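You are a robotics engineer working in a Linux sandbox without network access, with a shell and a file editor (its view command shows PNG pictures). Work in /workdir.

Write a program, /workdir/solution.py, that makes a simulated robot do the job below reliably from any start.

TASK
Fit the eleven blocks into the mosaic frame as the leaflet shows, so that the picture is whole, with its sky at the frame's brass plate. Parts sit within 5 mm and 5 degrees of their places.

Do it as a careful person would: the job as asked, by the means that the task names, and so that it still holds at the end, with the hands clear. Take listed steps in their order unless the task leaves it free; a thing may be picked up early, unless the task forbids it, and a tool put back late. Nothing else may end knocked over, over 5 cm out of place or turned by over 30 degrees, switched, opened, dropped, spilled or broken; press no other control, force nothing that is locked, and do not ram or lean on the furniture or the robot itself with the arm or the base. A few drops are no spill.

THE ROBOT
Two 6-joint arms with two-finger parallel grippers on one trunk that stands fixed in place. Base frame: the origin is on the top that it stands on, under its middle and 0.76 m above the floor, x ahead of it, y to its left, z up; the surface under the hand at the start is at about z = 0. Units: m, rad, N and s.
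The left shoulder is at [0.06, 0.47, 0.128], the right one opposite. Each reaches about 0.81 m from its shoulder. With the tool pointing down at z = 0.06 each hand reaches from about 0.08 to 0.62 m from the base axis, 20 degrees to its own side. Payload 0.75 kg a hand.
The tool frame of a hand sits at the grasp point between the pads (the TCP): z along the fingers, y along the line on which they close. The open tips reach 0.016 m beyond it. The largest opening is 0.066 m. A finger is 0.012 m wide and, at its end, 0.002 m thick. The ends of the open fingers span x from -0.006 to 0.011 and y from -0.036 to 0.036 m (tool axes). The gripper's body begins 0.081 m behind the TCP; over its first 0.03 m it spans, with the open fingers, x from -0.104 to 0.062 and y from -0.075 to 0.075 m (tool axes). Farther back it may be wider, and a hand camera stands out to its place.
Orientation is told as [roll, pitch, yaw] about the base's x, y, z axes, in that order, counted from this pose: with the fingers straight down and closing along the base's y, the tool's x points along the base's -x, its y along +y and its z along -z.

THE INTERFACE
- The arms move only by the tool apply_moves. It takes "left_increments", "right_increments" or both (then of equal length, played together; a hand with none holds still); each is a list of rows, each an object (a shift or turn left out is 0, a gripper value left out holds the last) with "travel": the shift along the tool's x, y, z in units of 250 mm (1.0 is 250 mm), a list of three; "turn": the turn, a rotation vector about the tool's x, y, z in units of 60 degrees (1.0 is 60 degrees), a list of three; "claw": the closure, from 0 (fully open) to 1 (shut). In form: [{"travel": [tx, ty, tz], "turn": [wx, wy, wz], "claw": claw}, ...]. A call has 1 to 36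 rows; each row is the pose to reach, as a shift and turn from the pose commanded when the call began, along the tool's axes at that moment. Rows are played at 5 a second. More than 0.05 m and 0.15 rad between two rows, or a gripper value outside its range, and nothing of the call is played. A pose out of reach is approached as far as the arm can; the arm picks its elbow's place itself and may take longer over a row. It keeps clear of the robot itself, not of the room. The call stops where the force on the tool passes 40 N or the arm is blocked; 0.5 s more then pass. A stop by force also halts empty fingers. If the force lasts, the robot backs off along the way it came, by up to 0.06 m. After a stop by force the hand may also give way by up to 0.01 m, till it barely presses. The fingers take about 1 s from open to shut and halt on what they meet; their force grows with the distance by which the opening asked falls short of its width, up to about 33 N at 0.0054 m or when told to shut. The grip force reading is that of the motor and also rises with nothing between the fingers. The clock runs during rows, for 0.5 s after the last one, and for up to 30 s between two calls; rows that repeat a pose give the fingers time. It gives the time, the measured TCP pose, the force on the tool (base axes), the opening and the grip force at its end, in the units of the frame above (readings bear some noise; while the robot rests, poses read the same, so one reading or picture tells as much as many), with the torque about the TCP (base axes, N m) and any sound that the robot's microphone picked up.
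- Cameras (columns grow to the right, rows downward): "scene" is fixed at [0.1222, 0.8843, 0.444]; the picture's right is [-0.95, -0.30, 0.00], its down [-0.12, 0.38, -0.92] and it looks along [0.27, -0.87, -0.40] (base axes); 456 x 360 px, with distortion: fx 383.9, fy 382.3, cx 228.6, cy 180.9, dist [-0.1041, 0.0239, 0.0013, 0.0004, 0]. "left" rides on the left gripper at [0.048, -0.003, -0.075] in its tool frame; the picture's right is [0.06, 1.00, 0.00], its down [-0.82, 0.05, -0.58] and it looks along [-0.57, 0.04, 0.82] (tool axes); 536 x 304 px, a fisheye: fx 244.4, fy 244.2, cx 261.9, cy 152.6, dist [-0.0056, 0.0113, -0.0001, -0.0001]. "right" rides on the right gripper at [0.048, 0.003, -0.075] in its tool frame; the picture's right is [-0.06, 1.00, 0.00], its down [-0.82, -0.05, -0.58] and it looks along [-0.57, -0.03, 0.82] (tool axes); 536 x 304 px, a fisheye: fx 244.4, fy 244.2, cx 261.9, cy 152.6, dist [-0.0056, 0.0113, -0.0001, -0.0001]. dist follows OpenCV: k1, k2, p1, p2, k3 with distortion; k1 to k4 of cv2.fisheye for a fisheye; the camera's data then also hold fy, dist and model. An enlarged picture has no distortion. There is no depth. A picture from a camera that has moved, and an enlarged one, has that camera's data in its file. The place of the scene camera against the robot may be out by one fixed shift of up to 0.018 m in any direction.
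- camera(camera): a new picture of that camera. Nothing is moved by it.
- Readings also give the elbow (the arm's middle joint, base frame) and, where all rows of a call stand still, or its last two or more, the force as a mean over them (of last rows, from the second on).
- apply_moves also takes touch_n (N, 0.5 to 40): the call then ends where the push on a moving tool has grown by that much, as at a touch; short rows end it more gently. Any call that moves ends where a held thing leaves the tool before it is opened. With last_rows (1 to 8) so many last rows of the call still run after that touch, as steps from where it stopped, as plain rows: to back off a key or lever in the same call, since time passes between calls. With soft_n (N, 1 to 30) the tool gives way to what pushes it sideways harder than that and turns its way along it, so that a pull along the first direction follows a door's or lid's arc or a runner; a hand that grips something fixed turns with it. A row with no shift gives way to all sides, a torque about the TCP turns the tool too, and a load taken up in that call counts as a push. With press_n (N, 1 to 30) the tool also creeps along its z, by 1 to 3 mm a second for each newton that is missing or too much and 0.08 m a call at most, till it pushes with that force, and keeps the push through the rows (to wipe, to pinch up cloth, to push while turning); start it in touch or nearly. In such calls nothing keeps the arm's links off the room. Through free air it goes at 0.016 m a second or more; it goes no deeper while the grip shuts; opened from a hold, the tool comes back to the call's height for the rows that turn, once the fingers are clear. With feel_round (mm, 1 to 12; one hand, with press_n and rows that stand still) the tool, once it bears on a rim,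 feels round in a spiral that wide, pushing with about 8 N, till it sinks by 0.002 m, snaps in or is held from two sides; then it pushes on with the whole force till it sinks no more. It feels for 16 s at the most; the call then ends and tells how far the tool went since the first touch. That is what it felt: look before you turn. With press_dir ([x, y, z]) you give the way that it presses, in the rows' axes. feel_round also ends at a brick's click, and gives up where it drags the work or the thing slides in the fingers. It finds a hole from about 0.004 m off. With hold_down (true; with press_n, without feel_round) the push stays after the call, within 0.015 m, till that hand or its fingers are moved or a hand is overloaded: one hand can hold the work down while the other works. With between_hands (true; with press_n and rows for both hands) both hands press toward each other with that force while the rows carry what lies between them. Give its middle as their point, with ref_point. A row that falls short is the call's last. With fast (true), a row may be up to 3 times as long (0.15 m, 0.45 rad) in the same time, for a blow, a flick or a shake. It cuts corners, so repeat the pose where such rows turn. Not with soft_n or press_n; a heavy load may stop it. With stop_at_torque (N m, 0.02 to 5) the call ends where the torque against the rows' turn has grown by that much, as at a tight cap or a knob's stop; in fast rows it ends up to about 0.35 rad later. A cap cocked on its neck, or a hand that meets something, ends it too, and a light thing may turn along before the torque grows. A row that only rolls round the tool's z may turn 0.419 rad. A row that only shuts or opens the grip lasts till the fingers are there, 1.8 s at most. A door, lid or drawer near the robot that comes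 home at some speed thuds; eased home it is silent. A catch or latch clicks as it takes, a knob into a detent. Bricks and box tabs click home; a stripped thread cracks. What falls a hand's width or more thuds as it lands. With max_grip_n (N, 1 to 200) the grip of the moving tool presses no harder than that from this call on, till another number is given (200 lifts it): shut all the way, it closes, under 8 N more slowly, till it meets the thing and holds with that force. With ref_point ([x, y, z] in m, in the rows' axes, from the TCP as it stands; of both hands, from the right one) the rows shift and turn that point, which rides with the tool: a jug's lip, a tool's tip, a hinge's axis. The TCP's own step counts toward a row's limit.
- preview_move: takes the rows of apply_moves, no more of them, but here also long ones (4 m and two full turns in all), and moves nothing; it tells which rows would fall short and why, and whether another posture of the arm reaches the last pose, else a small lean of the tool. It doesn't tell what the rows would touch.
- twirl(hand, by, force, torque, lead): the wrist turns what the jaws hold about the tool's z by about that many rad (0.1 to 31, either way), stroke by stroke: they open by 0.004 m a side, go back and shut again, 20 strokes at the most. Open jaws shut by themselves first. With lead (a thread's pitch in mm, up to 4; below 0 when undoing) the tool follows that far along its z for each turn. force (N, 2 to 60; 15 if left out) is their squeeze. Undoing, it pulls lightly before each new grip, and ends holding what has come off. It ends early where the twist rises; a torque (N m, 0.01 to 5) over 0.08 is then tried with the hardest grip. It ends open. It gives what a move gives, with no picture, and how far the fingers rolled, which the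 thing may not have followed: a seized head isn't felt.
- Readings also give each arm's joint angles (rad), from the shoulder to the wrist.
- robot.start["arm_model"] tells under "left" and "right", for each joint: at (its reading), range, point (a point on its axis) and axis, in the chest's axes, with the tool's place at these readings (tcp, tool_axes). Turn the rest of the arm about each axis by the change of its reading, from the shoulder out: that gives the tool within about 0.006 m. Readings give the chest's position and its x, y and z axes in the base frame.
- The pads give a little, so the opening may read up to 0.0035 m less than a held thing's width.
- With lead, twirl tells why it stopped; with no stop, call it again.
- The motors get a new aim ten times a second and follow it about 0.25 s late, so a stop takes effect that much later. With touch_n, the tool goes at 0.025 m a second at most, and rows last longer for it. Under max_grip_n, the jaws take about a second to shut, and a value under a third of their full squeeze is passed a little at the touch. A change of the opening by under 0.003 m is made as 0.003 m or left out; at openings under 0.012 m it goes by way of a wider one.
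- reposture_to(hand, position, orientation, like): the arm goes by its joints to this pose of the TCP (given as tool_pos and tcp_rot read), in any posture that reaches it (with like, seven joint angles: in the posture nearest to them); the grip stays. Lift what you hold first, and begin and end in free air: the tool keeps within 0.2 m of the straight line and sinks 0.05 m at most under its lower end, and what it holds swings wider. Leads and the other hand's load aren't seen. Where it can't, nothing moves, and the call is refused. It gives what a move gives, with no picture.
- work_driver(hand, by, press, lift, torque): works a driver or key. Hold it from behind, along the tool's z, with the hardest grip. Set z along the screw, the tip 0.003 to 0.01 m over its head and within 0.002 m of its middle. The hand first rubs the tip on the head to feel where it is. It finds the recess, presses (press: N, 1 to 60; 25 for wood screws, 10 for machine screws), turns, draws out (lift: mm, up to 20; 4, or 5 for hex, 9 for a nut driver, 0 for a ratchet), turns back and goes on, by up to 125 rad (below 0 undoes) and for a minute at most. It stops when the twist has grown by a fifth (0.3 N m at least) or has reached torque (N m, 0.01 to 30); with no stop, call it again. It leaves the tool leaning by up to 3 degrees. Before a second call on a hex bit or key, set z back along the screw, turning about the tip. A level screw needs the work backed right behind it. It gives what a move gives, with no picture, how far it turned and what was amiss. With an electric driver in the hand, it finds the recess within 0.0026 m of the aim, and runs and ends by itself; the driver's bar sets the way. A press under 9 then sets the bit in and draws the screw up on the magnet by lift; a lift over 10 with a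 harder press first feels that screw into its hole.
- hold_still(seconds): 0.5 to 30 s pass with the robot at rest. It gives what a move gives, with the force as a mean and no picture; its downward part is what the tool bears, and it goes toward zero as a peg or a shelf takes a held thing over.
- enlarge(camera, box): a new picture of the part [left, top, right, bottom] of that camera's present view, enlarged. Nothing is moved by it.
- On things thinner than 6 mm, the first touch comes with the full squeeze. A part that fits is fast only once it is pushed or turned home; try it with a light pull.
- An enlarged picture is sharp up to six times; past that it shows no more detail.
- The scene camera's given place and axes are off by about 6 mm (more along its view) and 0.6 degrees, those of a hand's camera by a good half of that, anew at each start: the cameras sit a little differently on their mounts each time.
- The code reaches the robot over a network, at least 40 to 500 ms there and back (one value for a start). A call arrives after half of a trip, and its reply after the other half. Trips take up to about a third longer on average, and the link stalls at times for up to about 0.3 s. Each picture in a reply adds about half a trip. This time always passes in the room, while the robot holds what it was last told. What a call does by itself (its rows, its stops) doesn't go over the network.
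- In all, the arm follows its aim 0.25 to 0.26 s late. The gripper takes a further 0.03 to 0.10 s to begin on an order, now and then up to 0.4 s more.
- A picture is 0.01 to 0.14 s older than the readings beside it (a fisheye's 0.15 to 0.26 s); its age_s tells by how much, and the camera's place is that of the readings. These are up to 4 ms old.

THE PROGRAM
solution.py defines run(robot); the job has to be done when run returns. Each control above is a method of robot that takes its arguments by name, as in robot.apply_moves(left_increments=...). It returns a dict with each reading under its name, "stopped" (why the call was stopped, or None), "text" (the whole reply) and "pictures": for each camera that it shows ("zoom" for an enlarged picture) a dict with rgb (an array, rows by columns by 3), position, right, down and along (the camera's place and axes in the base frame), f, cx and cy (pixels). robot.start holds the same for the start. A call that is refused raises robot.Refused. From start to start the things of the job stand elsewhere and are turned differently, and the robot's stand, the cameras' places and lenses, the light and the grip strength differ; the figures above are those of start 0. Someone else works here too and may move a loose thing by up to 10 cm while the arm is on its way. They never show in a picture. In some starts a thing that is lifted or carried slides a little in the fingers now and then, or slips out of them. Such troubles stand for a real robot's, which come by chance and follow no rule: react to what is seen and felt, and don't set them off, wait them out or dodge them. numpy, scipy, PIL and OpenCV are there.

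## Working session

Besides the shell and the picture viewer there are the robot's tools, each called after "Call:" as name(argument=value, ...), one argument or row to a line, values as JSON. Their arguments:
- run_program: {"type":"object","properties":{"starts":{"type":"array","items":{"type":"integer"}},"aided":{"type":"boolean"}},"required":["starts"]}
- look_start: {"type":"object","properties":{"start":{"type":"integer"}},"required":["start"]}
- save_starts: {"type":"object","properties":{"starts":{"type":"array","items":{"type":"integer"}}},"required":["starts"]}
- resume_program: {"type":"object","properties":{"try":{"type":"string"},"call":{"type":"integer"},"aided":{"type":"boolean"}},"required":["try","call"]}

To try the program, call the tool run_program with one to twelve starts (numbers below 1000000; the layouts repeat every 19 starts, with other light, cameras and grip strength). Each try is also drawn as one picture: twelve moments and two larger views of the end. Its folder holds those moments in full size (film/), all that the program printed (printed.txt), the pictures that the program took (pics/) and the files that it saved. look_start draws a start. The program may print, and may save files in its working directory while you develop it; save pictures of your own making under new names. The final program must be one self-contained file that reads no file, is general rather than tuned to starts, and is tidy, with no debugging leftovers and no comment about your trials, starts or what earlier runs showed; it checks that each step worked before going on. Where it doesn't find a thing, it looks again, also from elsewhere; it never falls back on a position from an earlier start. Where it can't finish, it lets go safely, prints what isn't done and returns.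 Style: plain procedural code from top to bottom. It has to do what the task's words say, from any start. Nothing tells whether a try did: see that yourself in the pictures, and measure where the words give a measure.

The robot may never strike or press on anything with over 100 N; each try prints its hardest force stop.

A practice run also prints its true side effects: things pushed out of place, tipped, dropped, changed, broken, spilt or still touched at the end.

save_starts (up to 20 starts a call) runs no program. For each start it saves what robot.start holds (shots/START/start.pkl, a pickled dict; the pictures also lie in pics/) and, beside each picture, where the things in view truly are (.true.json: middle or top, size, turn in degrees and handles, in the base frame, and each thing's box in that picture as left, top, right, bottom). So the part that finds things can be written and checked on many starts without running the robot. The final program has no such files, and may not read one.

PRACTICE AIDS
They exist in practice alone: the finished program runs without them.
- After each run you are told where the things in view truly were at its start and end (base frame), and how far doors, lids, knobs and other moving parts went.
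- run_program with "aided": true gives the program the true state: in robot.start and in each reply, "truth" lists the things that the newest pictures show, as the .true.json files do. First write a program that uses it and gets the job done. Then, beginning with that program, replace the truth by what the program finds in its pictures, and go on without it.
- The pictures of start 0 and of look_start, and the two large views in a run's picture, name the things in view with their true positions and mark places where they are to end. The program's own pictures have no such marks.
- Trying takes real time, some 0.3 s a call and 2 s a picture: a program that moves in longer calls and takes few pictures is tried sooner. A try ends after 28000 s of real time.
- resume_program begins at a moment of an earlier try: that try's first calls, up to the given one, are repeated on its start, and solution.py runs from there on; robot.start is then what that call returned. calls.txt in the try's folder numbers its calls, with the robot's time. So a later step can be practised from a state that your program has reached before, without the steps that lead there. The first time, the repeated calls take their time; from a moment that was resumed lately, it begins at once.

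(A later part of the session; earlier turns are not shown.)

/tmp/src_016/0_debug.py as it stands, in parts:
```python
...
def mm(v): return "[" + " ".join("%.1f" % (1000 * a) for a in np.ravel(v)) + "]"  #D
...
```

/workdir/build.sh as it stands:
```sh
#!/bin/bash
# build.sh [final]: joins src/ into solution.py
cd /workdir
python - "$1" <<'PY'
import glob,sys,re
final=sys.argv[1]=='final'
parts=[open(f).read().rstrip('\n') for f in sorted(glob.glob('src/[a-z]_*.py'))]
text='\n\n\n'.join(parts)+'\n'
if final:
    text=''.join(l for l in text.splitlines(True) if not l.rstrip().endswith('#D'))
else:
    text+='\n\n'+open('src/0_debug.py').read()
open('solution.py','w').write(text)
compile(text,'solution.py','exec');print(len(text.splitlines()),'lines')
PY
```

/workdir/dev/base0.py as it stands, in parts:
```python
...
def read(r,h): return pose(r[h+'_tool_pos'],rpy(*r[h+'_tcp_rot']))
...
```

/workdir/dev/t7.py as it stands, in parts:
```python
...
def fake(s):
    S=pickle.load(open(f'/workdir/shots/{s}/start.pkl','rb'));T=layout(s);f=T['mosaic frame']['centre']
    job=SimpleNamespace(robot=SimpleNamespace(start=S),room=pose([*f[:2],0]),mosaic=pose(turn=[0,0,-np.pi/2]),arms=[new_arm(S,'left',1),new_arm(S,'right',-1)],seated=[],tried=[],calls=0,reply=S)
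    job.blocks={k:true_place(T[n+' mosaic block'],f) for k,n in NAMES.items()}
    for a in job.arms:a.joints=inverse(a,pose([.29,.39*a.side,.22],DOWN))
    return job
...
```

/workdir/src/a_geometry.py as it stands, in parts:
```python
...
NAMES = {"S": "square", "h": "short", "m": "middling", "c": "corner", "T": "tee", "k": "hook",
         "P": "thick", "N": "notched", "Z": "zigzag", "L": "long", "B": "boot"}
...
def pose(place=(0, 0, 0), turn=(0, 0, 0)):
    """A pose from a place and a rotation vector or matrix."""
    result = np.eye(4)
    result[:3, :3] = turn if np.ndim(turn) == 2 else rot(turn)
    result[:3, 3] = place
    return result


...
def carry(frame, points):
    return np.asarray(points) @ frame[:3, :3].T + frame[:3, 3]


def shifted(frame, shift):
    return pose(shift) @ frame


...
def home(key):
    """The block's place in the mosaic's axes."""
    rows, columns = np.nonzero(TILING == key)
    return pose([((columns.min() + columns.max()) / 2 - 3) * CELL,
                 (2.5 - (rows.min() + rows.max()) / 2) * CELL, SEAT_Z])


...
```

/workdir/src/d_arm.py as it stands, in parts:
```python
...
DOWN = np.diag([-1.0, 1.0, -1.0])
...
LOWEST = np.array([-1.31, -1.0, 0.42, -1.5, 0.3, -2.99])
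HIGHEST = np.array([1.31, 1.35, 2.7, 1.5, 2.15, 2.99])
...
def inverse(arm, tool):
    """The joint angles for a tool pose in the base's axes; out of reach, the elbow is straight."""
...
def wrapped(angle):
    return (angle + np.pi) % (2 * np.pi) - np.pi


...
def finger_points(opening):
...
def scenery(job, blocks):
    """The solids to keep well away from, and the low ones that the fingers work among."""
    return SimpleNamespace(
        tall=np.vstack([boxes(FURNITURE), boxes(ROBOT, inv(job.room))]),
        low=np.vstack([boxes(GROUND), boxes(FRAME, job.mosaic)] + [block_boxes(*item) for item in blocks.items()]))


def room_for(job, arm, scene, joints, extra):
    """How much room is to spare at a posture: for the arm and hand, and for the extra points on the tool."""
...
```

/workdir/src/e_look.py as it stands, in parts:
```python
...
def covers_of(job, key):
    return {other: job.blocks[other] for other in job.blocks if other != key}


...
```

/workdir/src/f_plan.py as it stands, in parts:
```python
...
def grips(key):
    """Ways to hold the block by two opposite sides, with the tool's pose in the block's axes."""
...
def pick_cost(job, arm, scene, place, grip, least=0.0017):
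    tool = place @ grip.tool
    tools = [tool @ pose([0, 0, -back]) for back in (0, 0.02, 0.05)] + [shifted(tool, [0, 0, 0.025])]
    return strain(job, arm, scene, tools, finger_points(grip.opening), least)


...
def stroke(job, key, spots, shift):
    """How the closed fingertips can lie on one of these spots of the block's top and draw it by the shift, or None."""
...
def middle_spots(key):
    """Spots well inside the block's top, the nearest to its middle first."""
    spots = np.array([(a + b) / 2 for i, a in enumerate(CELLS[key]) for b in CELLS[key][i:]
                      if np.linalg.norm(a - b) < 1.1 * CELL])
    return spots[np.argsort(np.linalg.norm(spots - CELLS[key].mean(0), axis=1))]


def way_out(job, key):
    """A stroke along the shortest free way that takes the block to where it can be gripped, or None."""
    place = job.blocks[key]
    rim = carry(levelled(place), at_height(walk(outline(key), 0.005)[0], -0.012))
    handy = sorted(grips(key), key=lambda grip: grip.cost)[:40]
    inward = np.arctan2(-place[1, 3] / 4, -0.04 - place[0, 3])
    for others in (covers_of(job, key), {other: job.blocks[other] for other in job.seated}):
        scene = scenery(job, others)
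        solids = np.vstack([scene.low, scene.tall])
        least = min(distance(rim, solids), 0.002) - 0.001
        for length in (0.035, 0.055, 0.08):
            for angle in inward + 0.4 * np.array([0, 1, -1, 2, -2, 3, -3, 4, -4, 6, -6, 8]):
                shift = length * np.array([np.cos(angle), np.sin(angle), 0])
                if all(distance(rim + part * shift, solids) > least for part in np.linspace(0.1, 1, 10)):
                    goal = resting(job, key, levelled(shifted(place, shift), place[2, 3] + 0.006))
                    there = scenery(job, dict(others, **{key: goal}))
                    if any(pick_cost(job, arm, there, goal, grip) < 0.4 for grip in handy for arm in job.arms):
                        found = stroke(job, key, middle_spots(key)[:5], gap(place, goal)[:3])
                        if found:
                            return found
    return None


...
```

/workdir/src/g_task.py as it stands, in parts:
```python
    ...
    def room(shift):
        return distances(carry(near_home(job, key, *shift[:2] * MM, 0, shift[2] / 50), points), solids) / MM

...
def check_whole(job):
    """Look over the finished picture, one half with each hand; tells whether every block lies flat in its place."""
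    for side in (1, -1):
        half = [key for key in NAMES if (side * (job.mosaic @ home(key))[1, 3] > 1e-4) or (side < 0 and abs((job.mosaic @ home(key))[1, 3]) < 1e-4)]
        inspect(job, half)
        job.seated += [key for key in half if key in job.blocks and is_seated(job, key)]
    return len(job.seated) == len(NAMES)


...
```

```bash
cd /workdir/dev && cat > t10.py <<'E'
from t7 import *
job=fake(15);key='h';place=job.blocks[key];print(place)
job.blocks['S']=job.mosaic@home('S');job.seated=['S']
print(stroke(job,key,middle_spots(key),np.array([-.06,0,0])))
handy = sorted(grips(key), key=lambda grip: grip.cost)[:40]
for L in (.035,.055,.08,.1):
    goal=shifted(place,[-L,0,0]);there=scenery(job,dict(job.blocks,h=goal))
    print(L,min(pick_cost(job,a,there,goal,g) for g in handy for a in job.arms))
arm=job.arms[1];scene=scenery(job,covers_of(job,key));fingers=finger_points(0)
out=[]
for lean in (18,30,40,50,58):
  for toward in range(90,271,30):
    for spin in range(0,360,45):
        turn = Rotation.from_euler("zyz", [spin, lean, toward], degrees=True).as_matrix() @ DOWN
        tips = fingers @ turn.T;lowest = tips[tips[:, 2] < tips[:, 2].min() + 1e-4].mean(0)
        for spot in middle_spots(key):
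            tool = pose(carry(place, [*spot, 0]) - lowest, turn)
            tools=[tool @ pose([0, 0, -0.05]), shifted(tool, [0, 0, 0.01]), tool, shifted(tool, [-.06,0,0])]
            js=[wrapped(inverse(arm,job.room@t)) for t in tools]
            r=np.min([room_for(job,arm,scene,j,fingers) for j in js[:3]],0)
            if r.min()>-.004:out.append((r.min(),lean,toward,spin,mm(spot),mm(r),np.min([np.minimum(j-LOWEST,HIGHEST-j) for j in js],0).round(2)))
for o in sorted(out,key=lambda o:-o[0])[:25]:print(*o[1:])
E
python t10.py
```

```text
[[ 0.0348995   0.99939083  0.          0.117     ]
 [-0.99939083  0.0348995   0.         -0.331     ]
 [ 0.          0.          1.          0.029     ]
 [ 0.          0.          0.          1.        ]]
stroke h right cost 2.46 spot [0.0 -14.0] shift [-60.0 0.0 0.0] axis [ 0.38 -0.66 -0.64] x [0.87 0.5  0.  ]
namespace(arm=namespace(name='right', side=-1, shoulder=array([ 0.06  , -0.4702,  0.128 ]), upper=np.float64(0.30590681587699214), fore=np.float64(0.30000228332464407), hand=np.float64(0.19972288301544214), told_mount=array([[-5.91248171e-02, -8.17072988e-01, -5.73494541e-01,
         4.92853073e-02],
       [ 9.98250387e-01, -4.87676158e-02, -3.34347907e-02,
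         2.52282960e-03],
       [-6.49297140e-04, -5.74467973e-01,  8.18526802e-01,
        -7.45396794e-02],
       [ 0.00000000e+00,  0.00000000e+00,  0.00000000e+00,
         1.00000000e+00]]), mount=array([[-5.91248171e-02, -8.17072988e-01, -5.73494541e-01,
         4.92853073e-02],
       [ 9.98250387e-01, -4.87676158e-02, -3.34347907e-02,
         2.52282960e-03],
       [-6.49297140e-04, -5.74467973e-01,  8.18526802e-01,
        -7.45396794e-02],
       [ 0.00000000e+00,  0.00000000e+00,  0.00000000e+00,
         1.00000000e+00]]), offsets=array([0., 0., 0., 0., 0., 0.]), fix=array([0., 0., 0., 0., 0., 0.]), width=0.0661, way=array([0., 0., 0., 0., 0., 0.]), stuck=array([0., 0., 0., 0., 0., 0.]), held=None, hold=None, astray=False, joints=array([ 0.33551234, -0.18505399,  1.78572446,  0.        ,  1.54092219,
        0.33551234]), command=array([ 6.15112290e-01,  2.26882303e-01,  1.35780354e+00, -4.86092246e-04,
        1.57189881e+00,  6.11061397e-01])), tool=array([[ 8.66025404e-01,  3.21393805e-01,  3.83022222e-01,
         9.41654576e-02],
       [ 5.00000000e-01, -5.56670399e-01, -6.63413948e-01,
        -3.23571945e-01],
       [ 8.32667268e-17,  7.66044443e-01, -6.42787610e-01,
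         4.10738057e-02],
       [ 0.00000000e+00,  0.00000000e+00,  0.00000000e+00,
         1.00000000e+00]]), spot=array([ 0.   , -0.014,  0.   ]), shift=array([-0.06,  0.  ,  0.  ]))
0.035 inf
0.055 inf
0.08 inf
0.1 0.5002846308009324
50 180 90 [0.0 -14.0] [8.6 5.1] [ 1.11  1.01  0.15 -1.28 -0.07  0.88]
50 180 270 [0.0 -14.0] [8.6 5.1] [ 1.06  1.02  0.16 -1.21 -0.06  1.71]
58 180 180 [0.0 -14.0] [9.1 4.8] [ 1.06  1.06  0.1  -1.36  0.19 -0.01]
58 210 225 [0.0 -14.0] [4.1 2.9] [ 0.98  1.01  0.17 -0.6   0.38 -0.02]
58 180 135 [0.0 -14.0] [4.1 2.3] [ 1.09  1.06  0.09 -1.4   0.19  0.42]
58 180 225 [0.0 -14.0] [4.1 2.3] [ 1.03  1.06  0.1  -1.33  0.2   0.79]
50 180 180 [0.0 -14.0] [4.2 1.5] [ 1.09  1.01  0.17 -1.22 -0.09  0.15]
50 150 0 [0.0 -14.0] [1.3 2.2] [ 0.74  1.    0.33 -0.05  0.39  2.  ]
50 210 90 [0.0 -14.0] [2.0 1.2] [ 1.02  1.05  0.24 -0.37  0.23  2.09]
50 180 0 [0.0 -14.0] [1.2 3.6] [ 1.08  1.02  0.15 -1.25 -0.06  2.42]
50 210 270 [0.0 -14.0] [3.7 1.2] [ 1.04  1.06  0.22 -0.41  0.22  0.43]
58 210 135 [0.0 -14.0] [13.1 0.6] [ 0.95  1.    0.19 -0.55  0.39  1.06]
50 210 45 [0.0 -14.0] [15.4 0.4] [ 1.03  1.05  0.23 -0.38  0.23  2.78]
50 150 315 [0.0 -14.0] [3.2 0.4] [ 0.74  1.    0.34 -0.04  0.39  2.78]
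50 210 225 [0.0 -14.0] [10.2 0.3] [ 1.06  1.07  0.23 -0.39  0.21 -0.15]
50 150 135 [0.0 -14.0] [9.0 0.3] [ 0.76  1.01  0.33 -0.04  0.37 -0.14]
50 150 180 [0.0 -14.0] [2.7 0.2] [ 0.75  1.01  0.35 -0.03  0.38  0.63]
50 180 315 [0.0 -14.0] [13.1 0.2] [ 1.08  1.01  0.16 -1.24 -0.07  2.48]
50 180 45 [0.0 -14.0] [14.6 0.2] [ 1.09  1.01  0.16 -1.25 -0.07  1.63]
50 120 90 [0.0 -14.0] [0.1 3.1] [0.68 0.82 0.63 0.44 0.78 0.5 ]
50 210 0 [0.0 -14.0] [1.3 -0.2] [ 1.03  1.05  0.23 -0.39  0.23  2.  ]
58 210 45 [0.0 -14.0] [-0.3 3.7] [ 0.95  0.99  0.18 -0.58  0.4   2.59]
50 210 315 [0.0 -14.0] [14.9 -0.8] [ 1.03  1.05  0.23 -0.39  0.22  1.21]
50 150 45 [0.0 -14.0] [4.5 -0.8] [ 0.74  1.    0.33 -0.05  0.38  1.21]
50 180 225 [0.0 -14.0] [14.6 -1.1] [ 1.06  1.01  0.17 -1.18 -0.07  0.96]
```

```bash
cd /workdir && python - <<'E'
def sub(f,a,b):
    s=open(f).read();assert s.count(a)==1,(f,a,s.count(a));open(f,'w').write(s.replace(a,b))
F='src/f_plan.py'
sub(F,'for length in (0.035, 0.055, 0.08):','for length in (0.035, 0.055, 0.08, 0.11):')
sub(F,'goal, grip) < 0.4 for grip','goal, grip) < 0.6 for grip')
G='src/g_task.py'
sub(G,'''    for side in (1, -1):
        half = [key for key in NAMES if (side * (job.mosaic @ home(key))[1, 3] > 1e-4) or (side < 0 and abs((job.mosaic @ home(key))[1, 3]) < 1e-4)]
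''','''    keys = sorted(NAMES, key=lambda key: job.blocks[key][1, 3])
    for half in (keys[:6], keys[6:]):
''')
E
./build.sh; cd dev; timeout 500 python t7.py 15 | awk -f t7.awk
```

```text
1709 lines

start 15 [ 0.35 -0.1 ]: Sr(0.54) NO PLAN h 
   stroke h right cost 2.46 spot [0.0 -14.0] shift [-60.4 -52.4 0.0] axis [ 0.38 -0.66 -0.64] x [0.87 0.5  0.  ]
   hr(1.06) mr(1.33) cr(0.2) Tl(1.13) kr(0.66) Pr(0.13) Nl(1.95) Zr(1.78) Ll(1.32) Bl*(3.61) Br(1.64) t=21
```

Call:
run_program(
  starts=[1,3,13,15,8],
  aided=true,
)

```text
start 1: the program ran to its end; ended at 893 s after 381 calls; force stops 0; side effects: none; picture: runs/017_start1/film.png
truly, at the start (base frame, m): square mosaic block middle [0.279, -0.428, 0.015], turned 165.0 degrees; short mosaic block middle [0.365, -0.362, 0.019], turned -102.0 degrees; middling mosaic block middle [0.479, -0.317, 0.015], turned 0.0 degrees; corner mosaic block middle [0.267, -0.269, 0.019], turned -126.0 degrees; hook mosaic block middle [0.292, -0.185, 0.019], turned -89.0 degrees; tee mosaic block middle [0.419, 0.17, 0.019], turned 95.0 degrees; notched mosaic block middle [0.275, 0.28, 0.019], turned -67.0 degrees; thick mosaic block middle [0.431, -0.208, 0.019], turned 72.0 degrees; long mosaic block middle [0.269, 0.395, 0.019], turned 45.0 degrees; zigzag mosaic block middle [0.275, 0.176, 0.019], turned -65.0 degrees; boot mosaic block middle [0.408, 0.273, 0.019], turned 90.0 degrees; drying box door middle [0.501, -0.226, 0.127], turned to -0.0 degrees (shut 0.0, open 110.0); mosaic leaflet middle [0.555, 0.18, 0.143], turned -90.0 degrees; drying box knob middle [0.494, -0.404, 0.08], turned to -35.0 degrees (shut -35.0, open 35.0); mosaic frame middle [0.35, 0.0, 0.021], turned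 -90.0 degrees; mosaic work board middle [0.35, 0.0, 0.008], turned -90.0 degrees
truly, at the end (base frame, m): square mosaic block middle [0.409, 0.075, 0.031], turned -90.0 degrees; short mosaic block middle [0.409, 0.033, 0.031], turned -90.0 degrees; middling mosaic block middle [0.48, -0.312, 0.015], turned 0.0 degrees; corner mosaic block middle [0.269, -0.266, 0.019], turned -126.0 degrees; hook mosaic block middle [0.294, -0.182, 0.019], turned -89.0 degrees; tee mosaic block middle [0.421, 0.173, 0.019], turned 95.0 degrees; notched mosaic block middle [0.277, 0.283, 0.019], turned -67.0 degrees; thick mosaic block middle [0.432, -0.205, 0.019], turned 72.0 degrees; long mosaic block middle [0.271, 0.398, 0.019], turned 45.0 degrees; zigzag mosaic block middle [0.277, 0.179, 0.019], turned -65.0 degrees; boot mosaic block middle [0.41, 0.276, 0.019], turned 90.0 degrees; paint cup middle [0.42, 0.45, 0.03], turned -90.0 degrees; drying box plug middle [0.42, -0.598, 0.16], turned 180.0 degrees; drying box knob middle [0.494, -0.404, 0.08], turned to -35.0 degrees (shut -35.0, open 35.0); drying box door middle [0.501, -0.226, 0.127], turned to -0.0 degrees (shut 0.0, open 110.0); glue bowl middle [0.42, 0.565, 0.021], turned -90.0 degrees
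truly, parts that move: drying box door turns from 0 (shut) to 110 (open) degrees: -0 at the start, -0 to -0 on the way, -0 at the end; drying box knob turns from -35 (shut) to 35 (open) degrees: -35 at the start, -35 to -35 on the way, -35 at the end
148 SETBACK the middling block is not where it was
381 END Sh

start 3: the program ran to its end; ended at 828 s after 532 calls; force stops 0; side effects: none; picture: runs/017_start3/film.png
truly, at the start (base frame, m): square mosaic block middle [0.248, -0.389, 0.019], turned -141.0 degrees; short mosaic block middle [0.401, -0.366, 0.019], turned 142.0 degrees; middling mosaic block middle [0.408, -0.27, 0.019], turned 92.0 degrees; corner mosaic block middle [0.213, -0.285, 0.015], turned 176.0 degrees; hook mosaic block middle [0.272, -0.192, 0.019], turned 31.0 degrees; tee mosaic block middle [0.439, 0.179, 0.019], turned -1.0 degrees; notched mosaic block middle [0.292, 0.273, 0.019], turned -88.0 degrees; thick mosaic block middle [0.466, -0.178, 0.019], turned -178.0 degrees; long mosaic block middle [0.299, 0.402, 0.019], turned -30.0 degrees; zigzag mosaic block middle [0.292, 0.185, 0.019], turned -92.0 degrees; boot mosaic block middle [0.408, 0.273, 0.019], turned 90.0 degrees; drying box door middle [0.501, -0.226, 0.127], turned to -0.0 degrees (shut 0.0, open 110.0); mosaic frame middle [0.35, 0.0, 0.021], turned -90.0 degrees; mosaic work board middle [0.35, 0.0, 0.008], turned -90.0 degrees; mosaic leaflet middle [0.555, 0.18, 0.143], turned -90.0 degrees; paint cup middle [0.42, 0.45, 0.03], turned -90.0 degrees
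truly, at the end (base frame, m): square mosaic block middle [0.41, 0.075, 0.031], turned -90.0 degrees; short mosaic block middle [0.41, 0.034, 0.031], turned -90.0 degrees; middling mosaic block middle [0.396, 0.005, 0.031], turned -90.0 degrees; corner mosaic block middle [0.41, -0.037, 0.031], turned -89.0 degrees; hook mosaic block middle [0.396, -0.066, 0.031], turned -90.0 degrees; tee mosaic block middle [0.341, 0.075, 0.031], turned -90.0 degrees; notched mosaic block middle [0.341, 0.047, 0.031], turned -90.0 degrees; thick mosaic block middle [0.34, -0.037, 0.031], turned -90.0 degrees; long mosaic block middle [0.285, 0.047, 0.031], turned -91.0 degrees; zigzag mosaic block middle [0.311, -0.009, 0.031], turned -90.0 degrees; boot mosaic block middle [0.312, -0.065, 0.031], turned -90.0 degrees; paint cup middle [0.42, 0.45, 0.03], turned -90.0 degrees; drying box plug middle [0.42, -0.598, 0.16], turned 180.0 degrees; drying box knob middle [0.494, -0.404, 0.08], turned to -35.0 degrees (shut -35.0, open 35.0); drying box door middle [0.501, -0.226, 0.127], turned to -0.0 degrees (shut 0.0, open 110.0); glue bowl middle [0.42, 0.565, 0.021], turned -90.0 degrees
truly, parts that move: drying box door turns from 0 (shut) to 110 (open) degrees: -0 at the start, -0 to -0 on the way, -0 at the end; drying box knob turns from -35 (shut) to 35 (open) degrees: -35 at the start, -35 to -35 on the way, -35 at the end; press plate slides from 0 (shut) to 14 (open) mm: -0 at the start, -0 to -0 on the way, -0 at the end
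532 END kBcPZmhLNTS

start 13: the program ran to its end; ended at 914 s after 513 calls; force stops 0; side effects: none; picture: runs/017_start13/film.png
truly, at the start (base frame, m): square mosaic block middle [0.28, -0.377, 0.019], turned -123.0 degrees; short mosaic block middle [0.397, -0.41, 0.017], turned 5.0 degrees; middling mosaic block middle [0.438, -0.276, 0.019], turned 4.0 degrees; corner mosaic block middle [0.135, -0.291, 0.01], turned 151.0 degrees; hook mosaic block middle [0.311, -0.205, 0.019], turned -158.0 degrees; tee mosaic block middle [0.396, 0.185, 0.019], turned -82.0 degrees; notched mosaic block middle [0.292, 0.273, 0.019], turned -88.0 degrees; thick mosaic block middle [0.408, -0.185, 0.019], turned 91.0 degrees; long mosaic block middle [0.327, 0.364, 0.019], turned -151.0 degrees; zigzag mosaic block middle [0.292, 0.185, 0.019], turned -92.0 degrees; boot mosaic block middle [0.408, 0.273, 0.019], turned 90.0 degrees; mosaic leaflet middle [0.555, 0.18, 0.143], turned -90.0 degrees; mosaic frame middle [0.35, 0.0, 0.021], turned -90.0 degrees; mosaic work board middle [0.35, 0.0, 0.008], turned -90.0 degrees; drying box door middle [0.501, -0.226, 0.127], turned to 0.0 degrees (shut 0.0, open 110.0); paint cup middle [0.42, 0.45, 0.03], turned -90.0 degrees
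truly, at the end (base frame, m): square mosaic block middle [0.411, 0.077, 0.031], turned -90.0 degrees; short mosaic block middle [0.411, 0.036, 0.031], turned -90.0 degrees; middling mosaic block middle [0.397, 0.007, 0.031], turned -90.0 degrees; corner mosaic block middle [0.411, -0.035, 0.031], turned -89.0 degrees; hook mosaic block middle [0.397, -0.064, 0.031], turned -90.0 degrees; tee mosaic block middle [0.341, 0.076, 0.031], turned -90.0 degrees; notched mosaic block middle [0.341, 0.049, 0.031], turned -90.0 degrees; thick mosaic block middle [0.341, -0.034, 0.031], turned -90.0 degrees; long mosaic block middle [0.286, 0.049, 0.031], turned -90.0 degrees; zigzag mosaic block middle [0.314, -0.006, 0.031], turned -90.0 degrees; boot mosaic block middle [0.314, -0.062, 0.031], turned -90.0 degrees; paint cup middle [0.42, 0.45, 0.03], turned -90.0 degrees; drying box plug middle [0.42, -0.598, 0.16], turned 180.0 degrees; drying box knob middle [0.494, -0.404, 0.08], turned to -35.0 degrees (shut -35.0, open 35.0); drying box door middle [0.501, -0.226, 0.127], turned to 0.0 degrees (shut 0.0, open 110.0); glue bowl middle [0.42, 0.565, 0.021], turned -90.0 degrees
truly, parts that move: drying box door turns from 0 (shut) to 110 (open) degrees: 0 at the start, 0 to 0 on the way, 0 at the end; drying box knob turns from -35 (shut) to 35 (open) degrees: -35 at the start, -35 to -35 on the way, -35 at the end
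488 SETBACK (frame not seen)
513 END kBcPZmhLNTS

start 15: the program ran to its end; ended at 498 s after 129 calls; force stops 0; side effects: none; picture: runs/017_start15/film.png
truly, at the start (base frame, m): square mosaic block middle [0.242, -0.541, 0.01], turned 180.0 degrees; short mosaic block middle [0.467, -0.431, 0.019], turned -88.0 degrees; middling mosaic block middle [0.408, -0.37, 0.019], turned 92.0 degrees; corner mosaic block middle [0.246, -0.396, 0.019], turned -112.0 degrees; hook mosaic block middle [0.292, -0.285, 0.019], turned -89.0 degrees; tee mosaic block middle [0.408, 0.085, 0.019], turned 89.0 degrees; notched mosaic block middle [0.292, 0.173, 0.019], turned -88.0 degrees; thick mosaic block middle [0.408, -0.285, 0.019], turned 91.0 degrees; long mosaic block middle [0.296, 0.272, 0.019], turned 81.0 degrees; zigzag mosaic block middle [0.271, 0.07, 0.019], turned 118.0 degrees; boot mosaic block middle [0.408, 0.173, 0.019], turned 90.0 degrees; drying box door middle [0.501, -0.326, 0.127], turned to -0.0 degrees (shut 0.0, open 110.0); mosaic leaflet middle [0.555, 0.08, 0.143], turned -90.0 degrees; mosaic frame middle [0.35, -0.1, 0.021], turned -90.0 degrees; mosaic work board middle [0.35, -0.1, 0.008], turned -90.0 degrees; drying box knob middle [0.494, -0.504, 0.08], turned to -35.0 degrees (shut -35.0, open 35.0)
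truly, at the end (base frame, m): square mosaic block middle [0.408, -0.029, 0.031], turned -90.0 degrees; short mosaic block middle [0.467, -0.431, 0.019], turned -88.0 degrees; middling mosaic block middle [0.408, -0.37, 0.019], turned 92.0 degrees; corner mosaic block middle [0.246, -0.396, 0.019], turned -112.0 degrees; hook mosaic block middle [0.292, -0.285, 0.019], turned -89.0 degrees; tee mosaic block middle [0.408, 0.085, 0.019], turned 89.0 degrees; notched mosaic block middle [0.292, 0.173, 0.019], turned -88.0 degrees; thick mosaic block middle [0.408, -0.285, 0.019], turned 91.0 degrees; long mosaic block middle [0.296, 0.272, 0.019], turned 81.0 degrees; zigzag mosaic block middle [0.271, 0.07, 0.019], turned 118.0 degrees; boot mosaic block middle [0.408, 0.173, 0.019], turned 90.0 degrees; drying box door middle [0.501, -0.326, 0.127], turned to -0.0 degrees (shut 0.0, open 110.0); paint cup middle [0.42, 0.35, 0.03], turned -90.0 degrees; glue bowl middle [0.42, 0.465, 0.021], turned -90.0 degrees; drying box knob middle [0.494, -0.504, 0.08], turned to -35.0 degrees (shut -35.0, open 35.0); bead jar lid middle [0.57, 0.36, 0.087], turned -90.0 degrees
truly, parts that move: drying box door turns from 0 (shut) to 110 (open) degrees: -0 at the start, -0 to -0 on the way, -0 at the end; drying box knob turns from -35 (shut) to 35 (open) degrees: -35 at the start, -35 to -35 on the way, -35 at the end
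58 SETBACK the short block can be neither gripped nor drawn
67 SETBACK out of the right arm's reach
68 SETBACK the short block can be neither gripped nor drawn
79 SETBACK out of the right arm's reach
80 SETBACK the short block can be neither gripped nor drawn
92 SETBACK out of the right arm's reach
93 SETBACK the short block can be neither gripped nor drawn
106 SETBACK out of the right arm's reach
107 SETBACK the short block can be neither gripped nor drawn
118 SETBACK out of the right arm's reach
119 SETBACK the short block can be neither gripped nor drawn
128 SETBACK out of the right arm's reach
129 END S

start 8: the program ran to its end; ended at 677 s after 450 calls; force stops 0; side effects: none; picture: runs/017_start8/film.png
truly, at the start (base frame, m): square mosaic block middle [0.239, -0.463, 0.017], turned 147.0 degrees; short mosaic block middle [0.387, -0.437, 0.019], turned 156.0 degrees; middling mosaic block middle [0.358, -0.32, 0.019], turned 92.0 degrees; corner mosaic block middle [0.197, -0.318, 0.019], turned 139.0 degrees; hook mosaic block middle [0.242, -0.235, 0.019], turned -89.0 degrees; tee mosaic block middle [0.358, 0.135, 0.019], turned 89.0 degrees; notched mosaic block middle [0.223, 0.234, 0.019], turned 16.0 degrees; thick mosaic block middle [0.358, -0.235, 0.019], turned 91.0 degrees; long mosaic block middle [0.269, 0.375, 0.016], turned 84.0 degrees; zigzag mosaic block middle [0.242, 0.135, 0.019], turned -92.0 degrees; boot mosaic block middle [0.363, 0.271, 0.019], turned 124.0 degrees; drying box door middle [0.451, -0.276, 0.127], turned to 0.0 degrees (shut 0.0, open 110.0); mosaic leaflet middle [0.505, 0.13, 0.143], turned -90.0 degrees; mosaic frame middle [0.3, -0.05, 0.021], turned -90.0 degrees; mosaic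 work board middle [0.3, -0.05, 0.008], turned -90.0 degrees; press screw middle [0.67, 0.119, 0.203], turned to 0.0 degrees (shut 0.0, open 1620.0)
truly, at the end (base frame, m): square mosaic block middle [0.358, 0.024, 0.031], turned -90.0 degrees; short mosaic block middle [0.358, -0.017, 0.031], turned -90.0 degrees; middling mosaic block middle [0.344, -0.047, 0.031], turned -91.0 degrees; corner mosaic block middle [0.359, -0.09, 0.031], turned -90.0 degrees; hook mosaic block middle [0.345, -0.118, 0.031], turned -90.0 degrees; tee mosaic block middle [0.289, 0.024, 0.031], turned -90.0 degrees; notched mosaic block middle [0.289, -0.004, 0.031], turned -90.0 degrees; thick mosaic block middle [0.289, -0.088, 0.031], turned -91.0 degrees; long mosaic block middle [0.233, -0.004, 0.031], turned -90.0 degrees; zigzag mosaic block middle [0.26, -0.06, 0.031], turned -90.0 degrees; boot mosaic block middle [0.26, -0.115, 0.031], turned -90.0 degrees; paint cup middle [0.37, 0.4, 0.03], turned -90.0 degrees; drying box knob middle [0.444, -0.454, 0.08], turned to -35.0 degrees (shut -35.0, open 35.0); drying box door middle [0.451, -0.276, 0.127], turned to 0.0 degrees (shut 0.0, open 110.0); glue bowl middle [0.37, 0.515, 0.021], turned -90.0 degrees; bead jar lid middle [0.52, 0.41, 0.087], turned -90.0 degrees
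truly, parts that move: drying box door turns from 0 (shut) to 110 (open) degrees: 0 at the start, 0 to 0 on the way, 0 at the end; press screw turns from 0 (shut) to 1620 (open) degrees: 0 at the start, 0 to 0 on the way, 0 at the end; drying box knob turns from -35 (shut) to 35 (open) degrees: -35 at the start, -35 to -35 on the way, -35 at the end
60 SETBACK the short block lies differently than was thought
165 SETBACK the tee block lies differently than was thought
450 END kBcPZmhLNTS
```

```bash
cd /workdir && ls src dev runs | head -80 && wc -l src/*
```

```text
dev:
an2.pkl
an2.py
an3.py
an4.py
ba.pkl
ba.py
base0.py
boot1.pkl
boot1.py
boot2.py
collect1.py
collect2.py
collect3.py
collect4.py
collect5.py
f1.py
f2.py
f3.py
f4.py
f5.py
f6.py
f7.py
fing.pkl
fing.py
fing2.py
fr.py
kin1.pkl
kin1.py
lay.py
ld.py
lib.py
plot.py
q1.py
q2.py
r1.py
r2.pkl
r2.py
r3.py
r4.py
sv.py
t1.py
t10.py
t2.py
t2_1.pkl
t2_8.pkl
t3.py
t4.py
t5.py
t6.py
t7.awk
t7.py
t8.py
t9.py
x1.py
x2.py

runs:
002_start8
003_start0
004_start7
005_start0
005_start10
005_start11
005_start4
006_start0
006_start11
006_start4
007_start14
007_start2
008_start1
008_start12
008_start14
008_start3
008_start6
008_start8
009_start0
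010_start0
010_start8
011_start8
   22 src/0_debug.py
  135 src/a_geometry.py
  163 src/b_models.py
  272 src/c_vision.py
  383 src/d_arm.py
  197 src/e_look.py
  202 src/f_plan.py
  325 src/g_task.py
 1699 total
```

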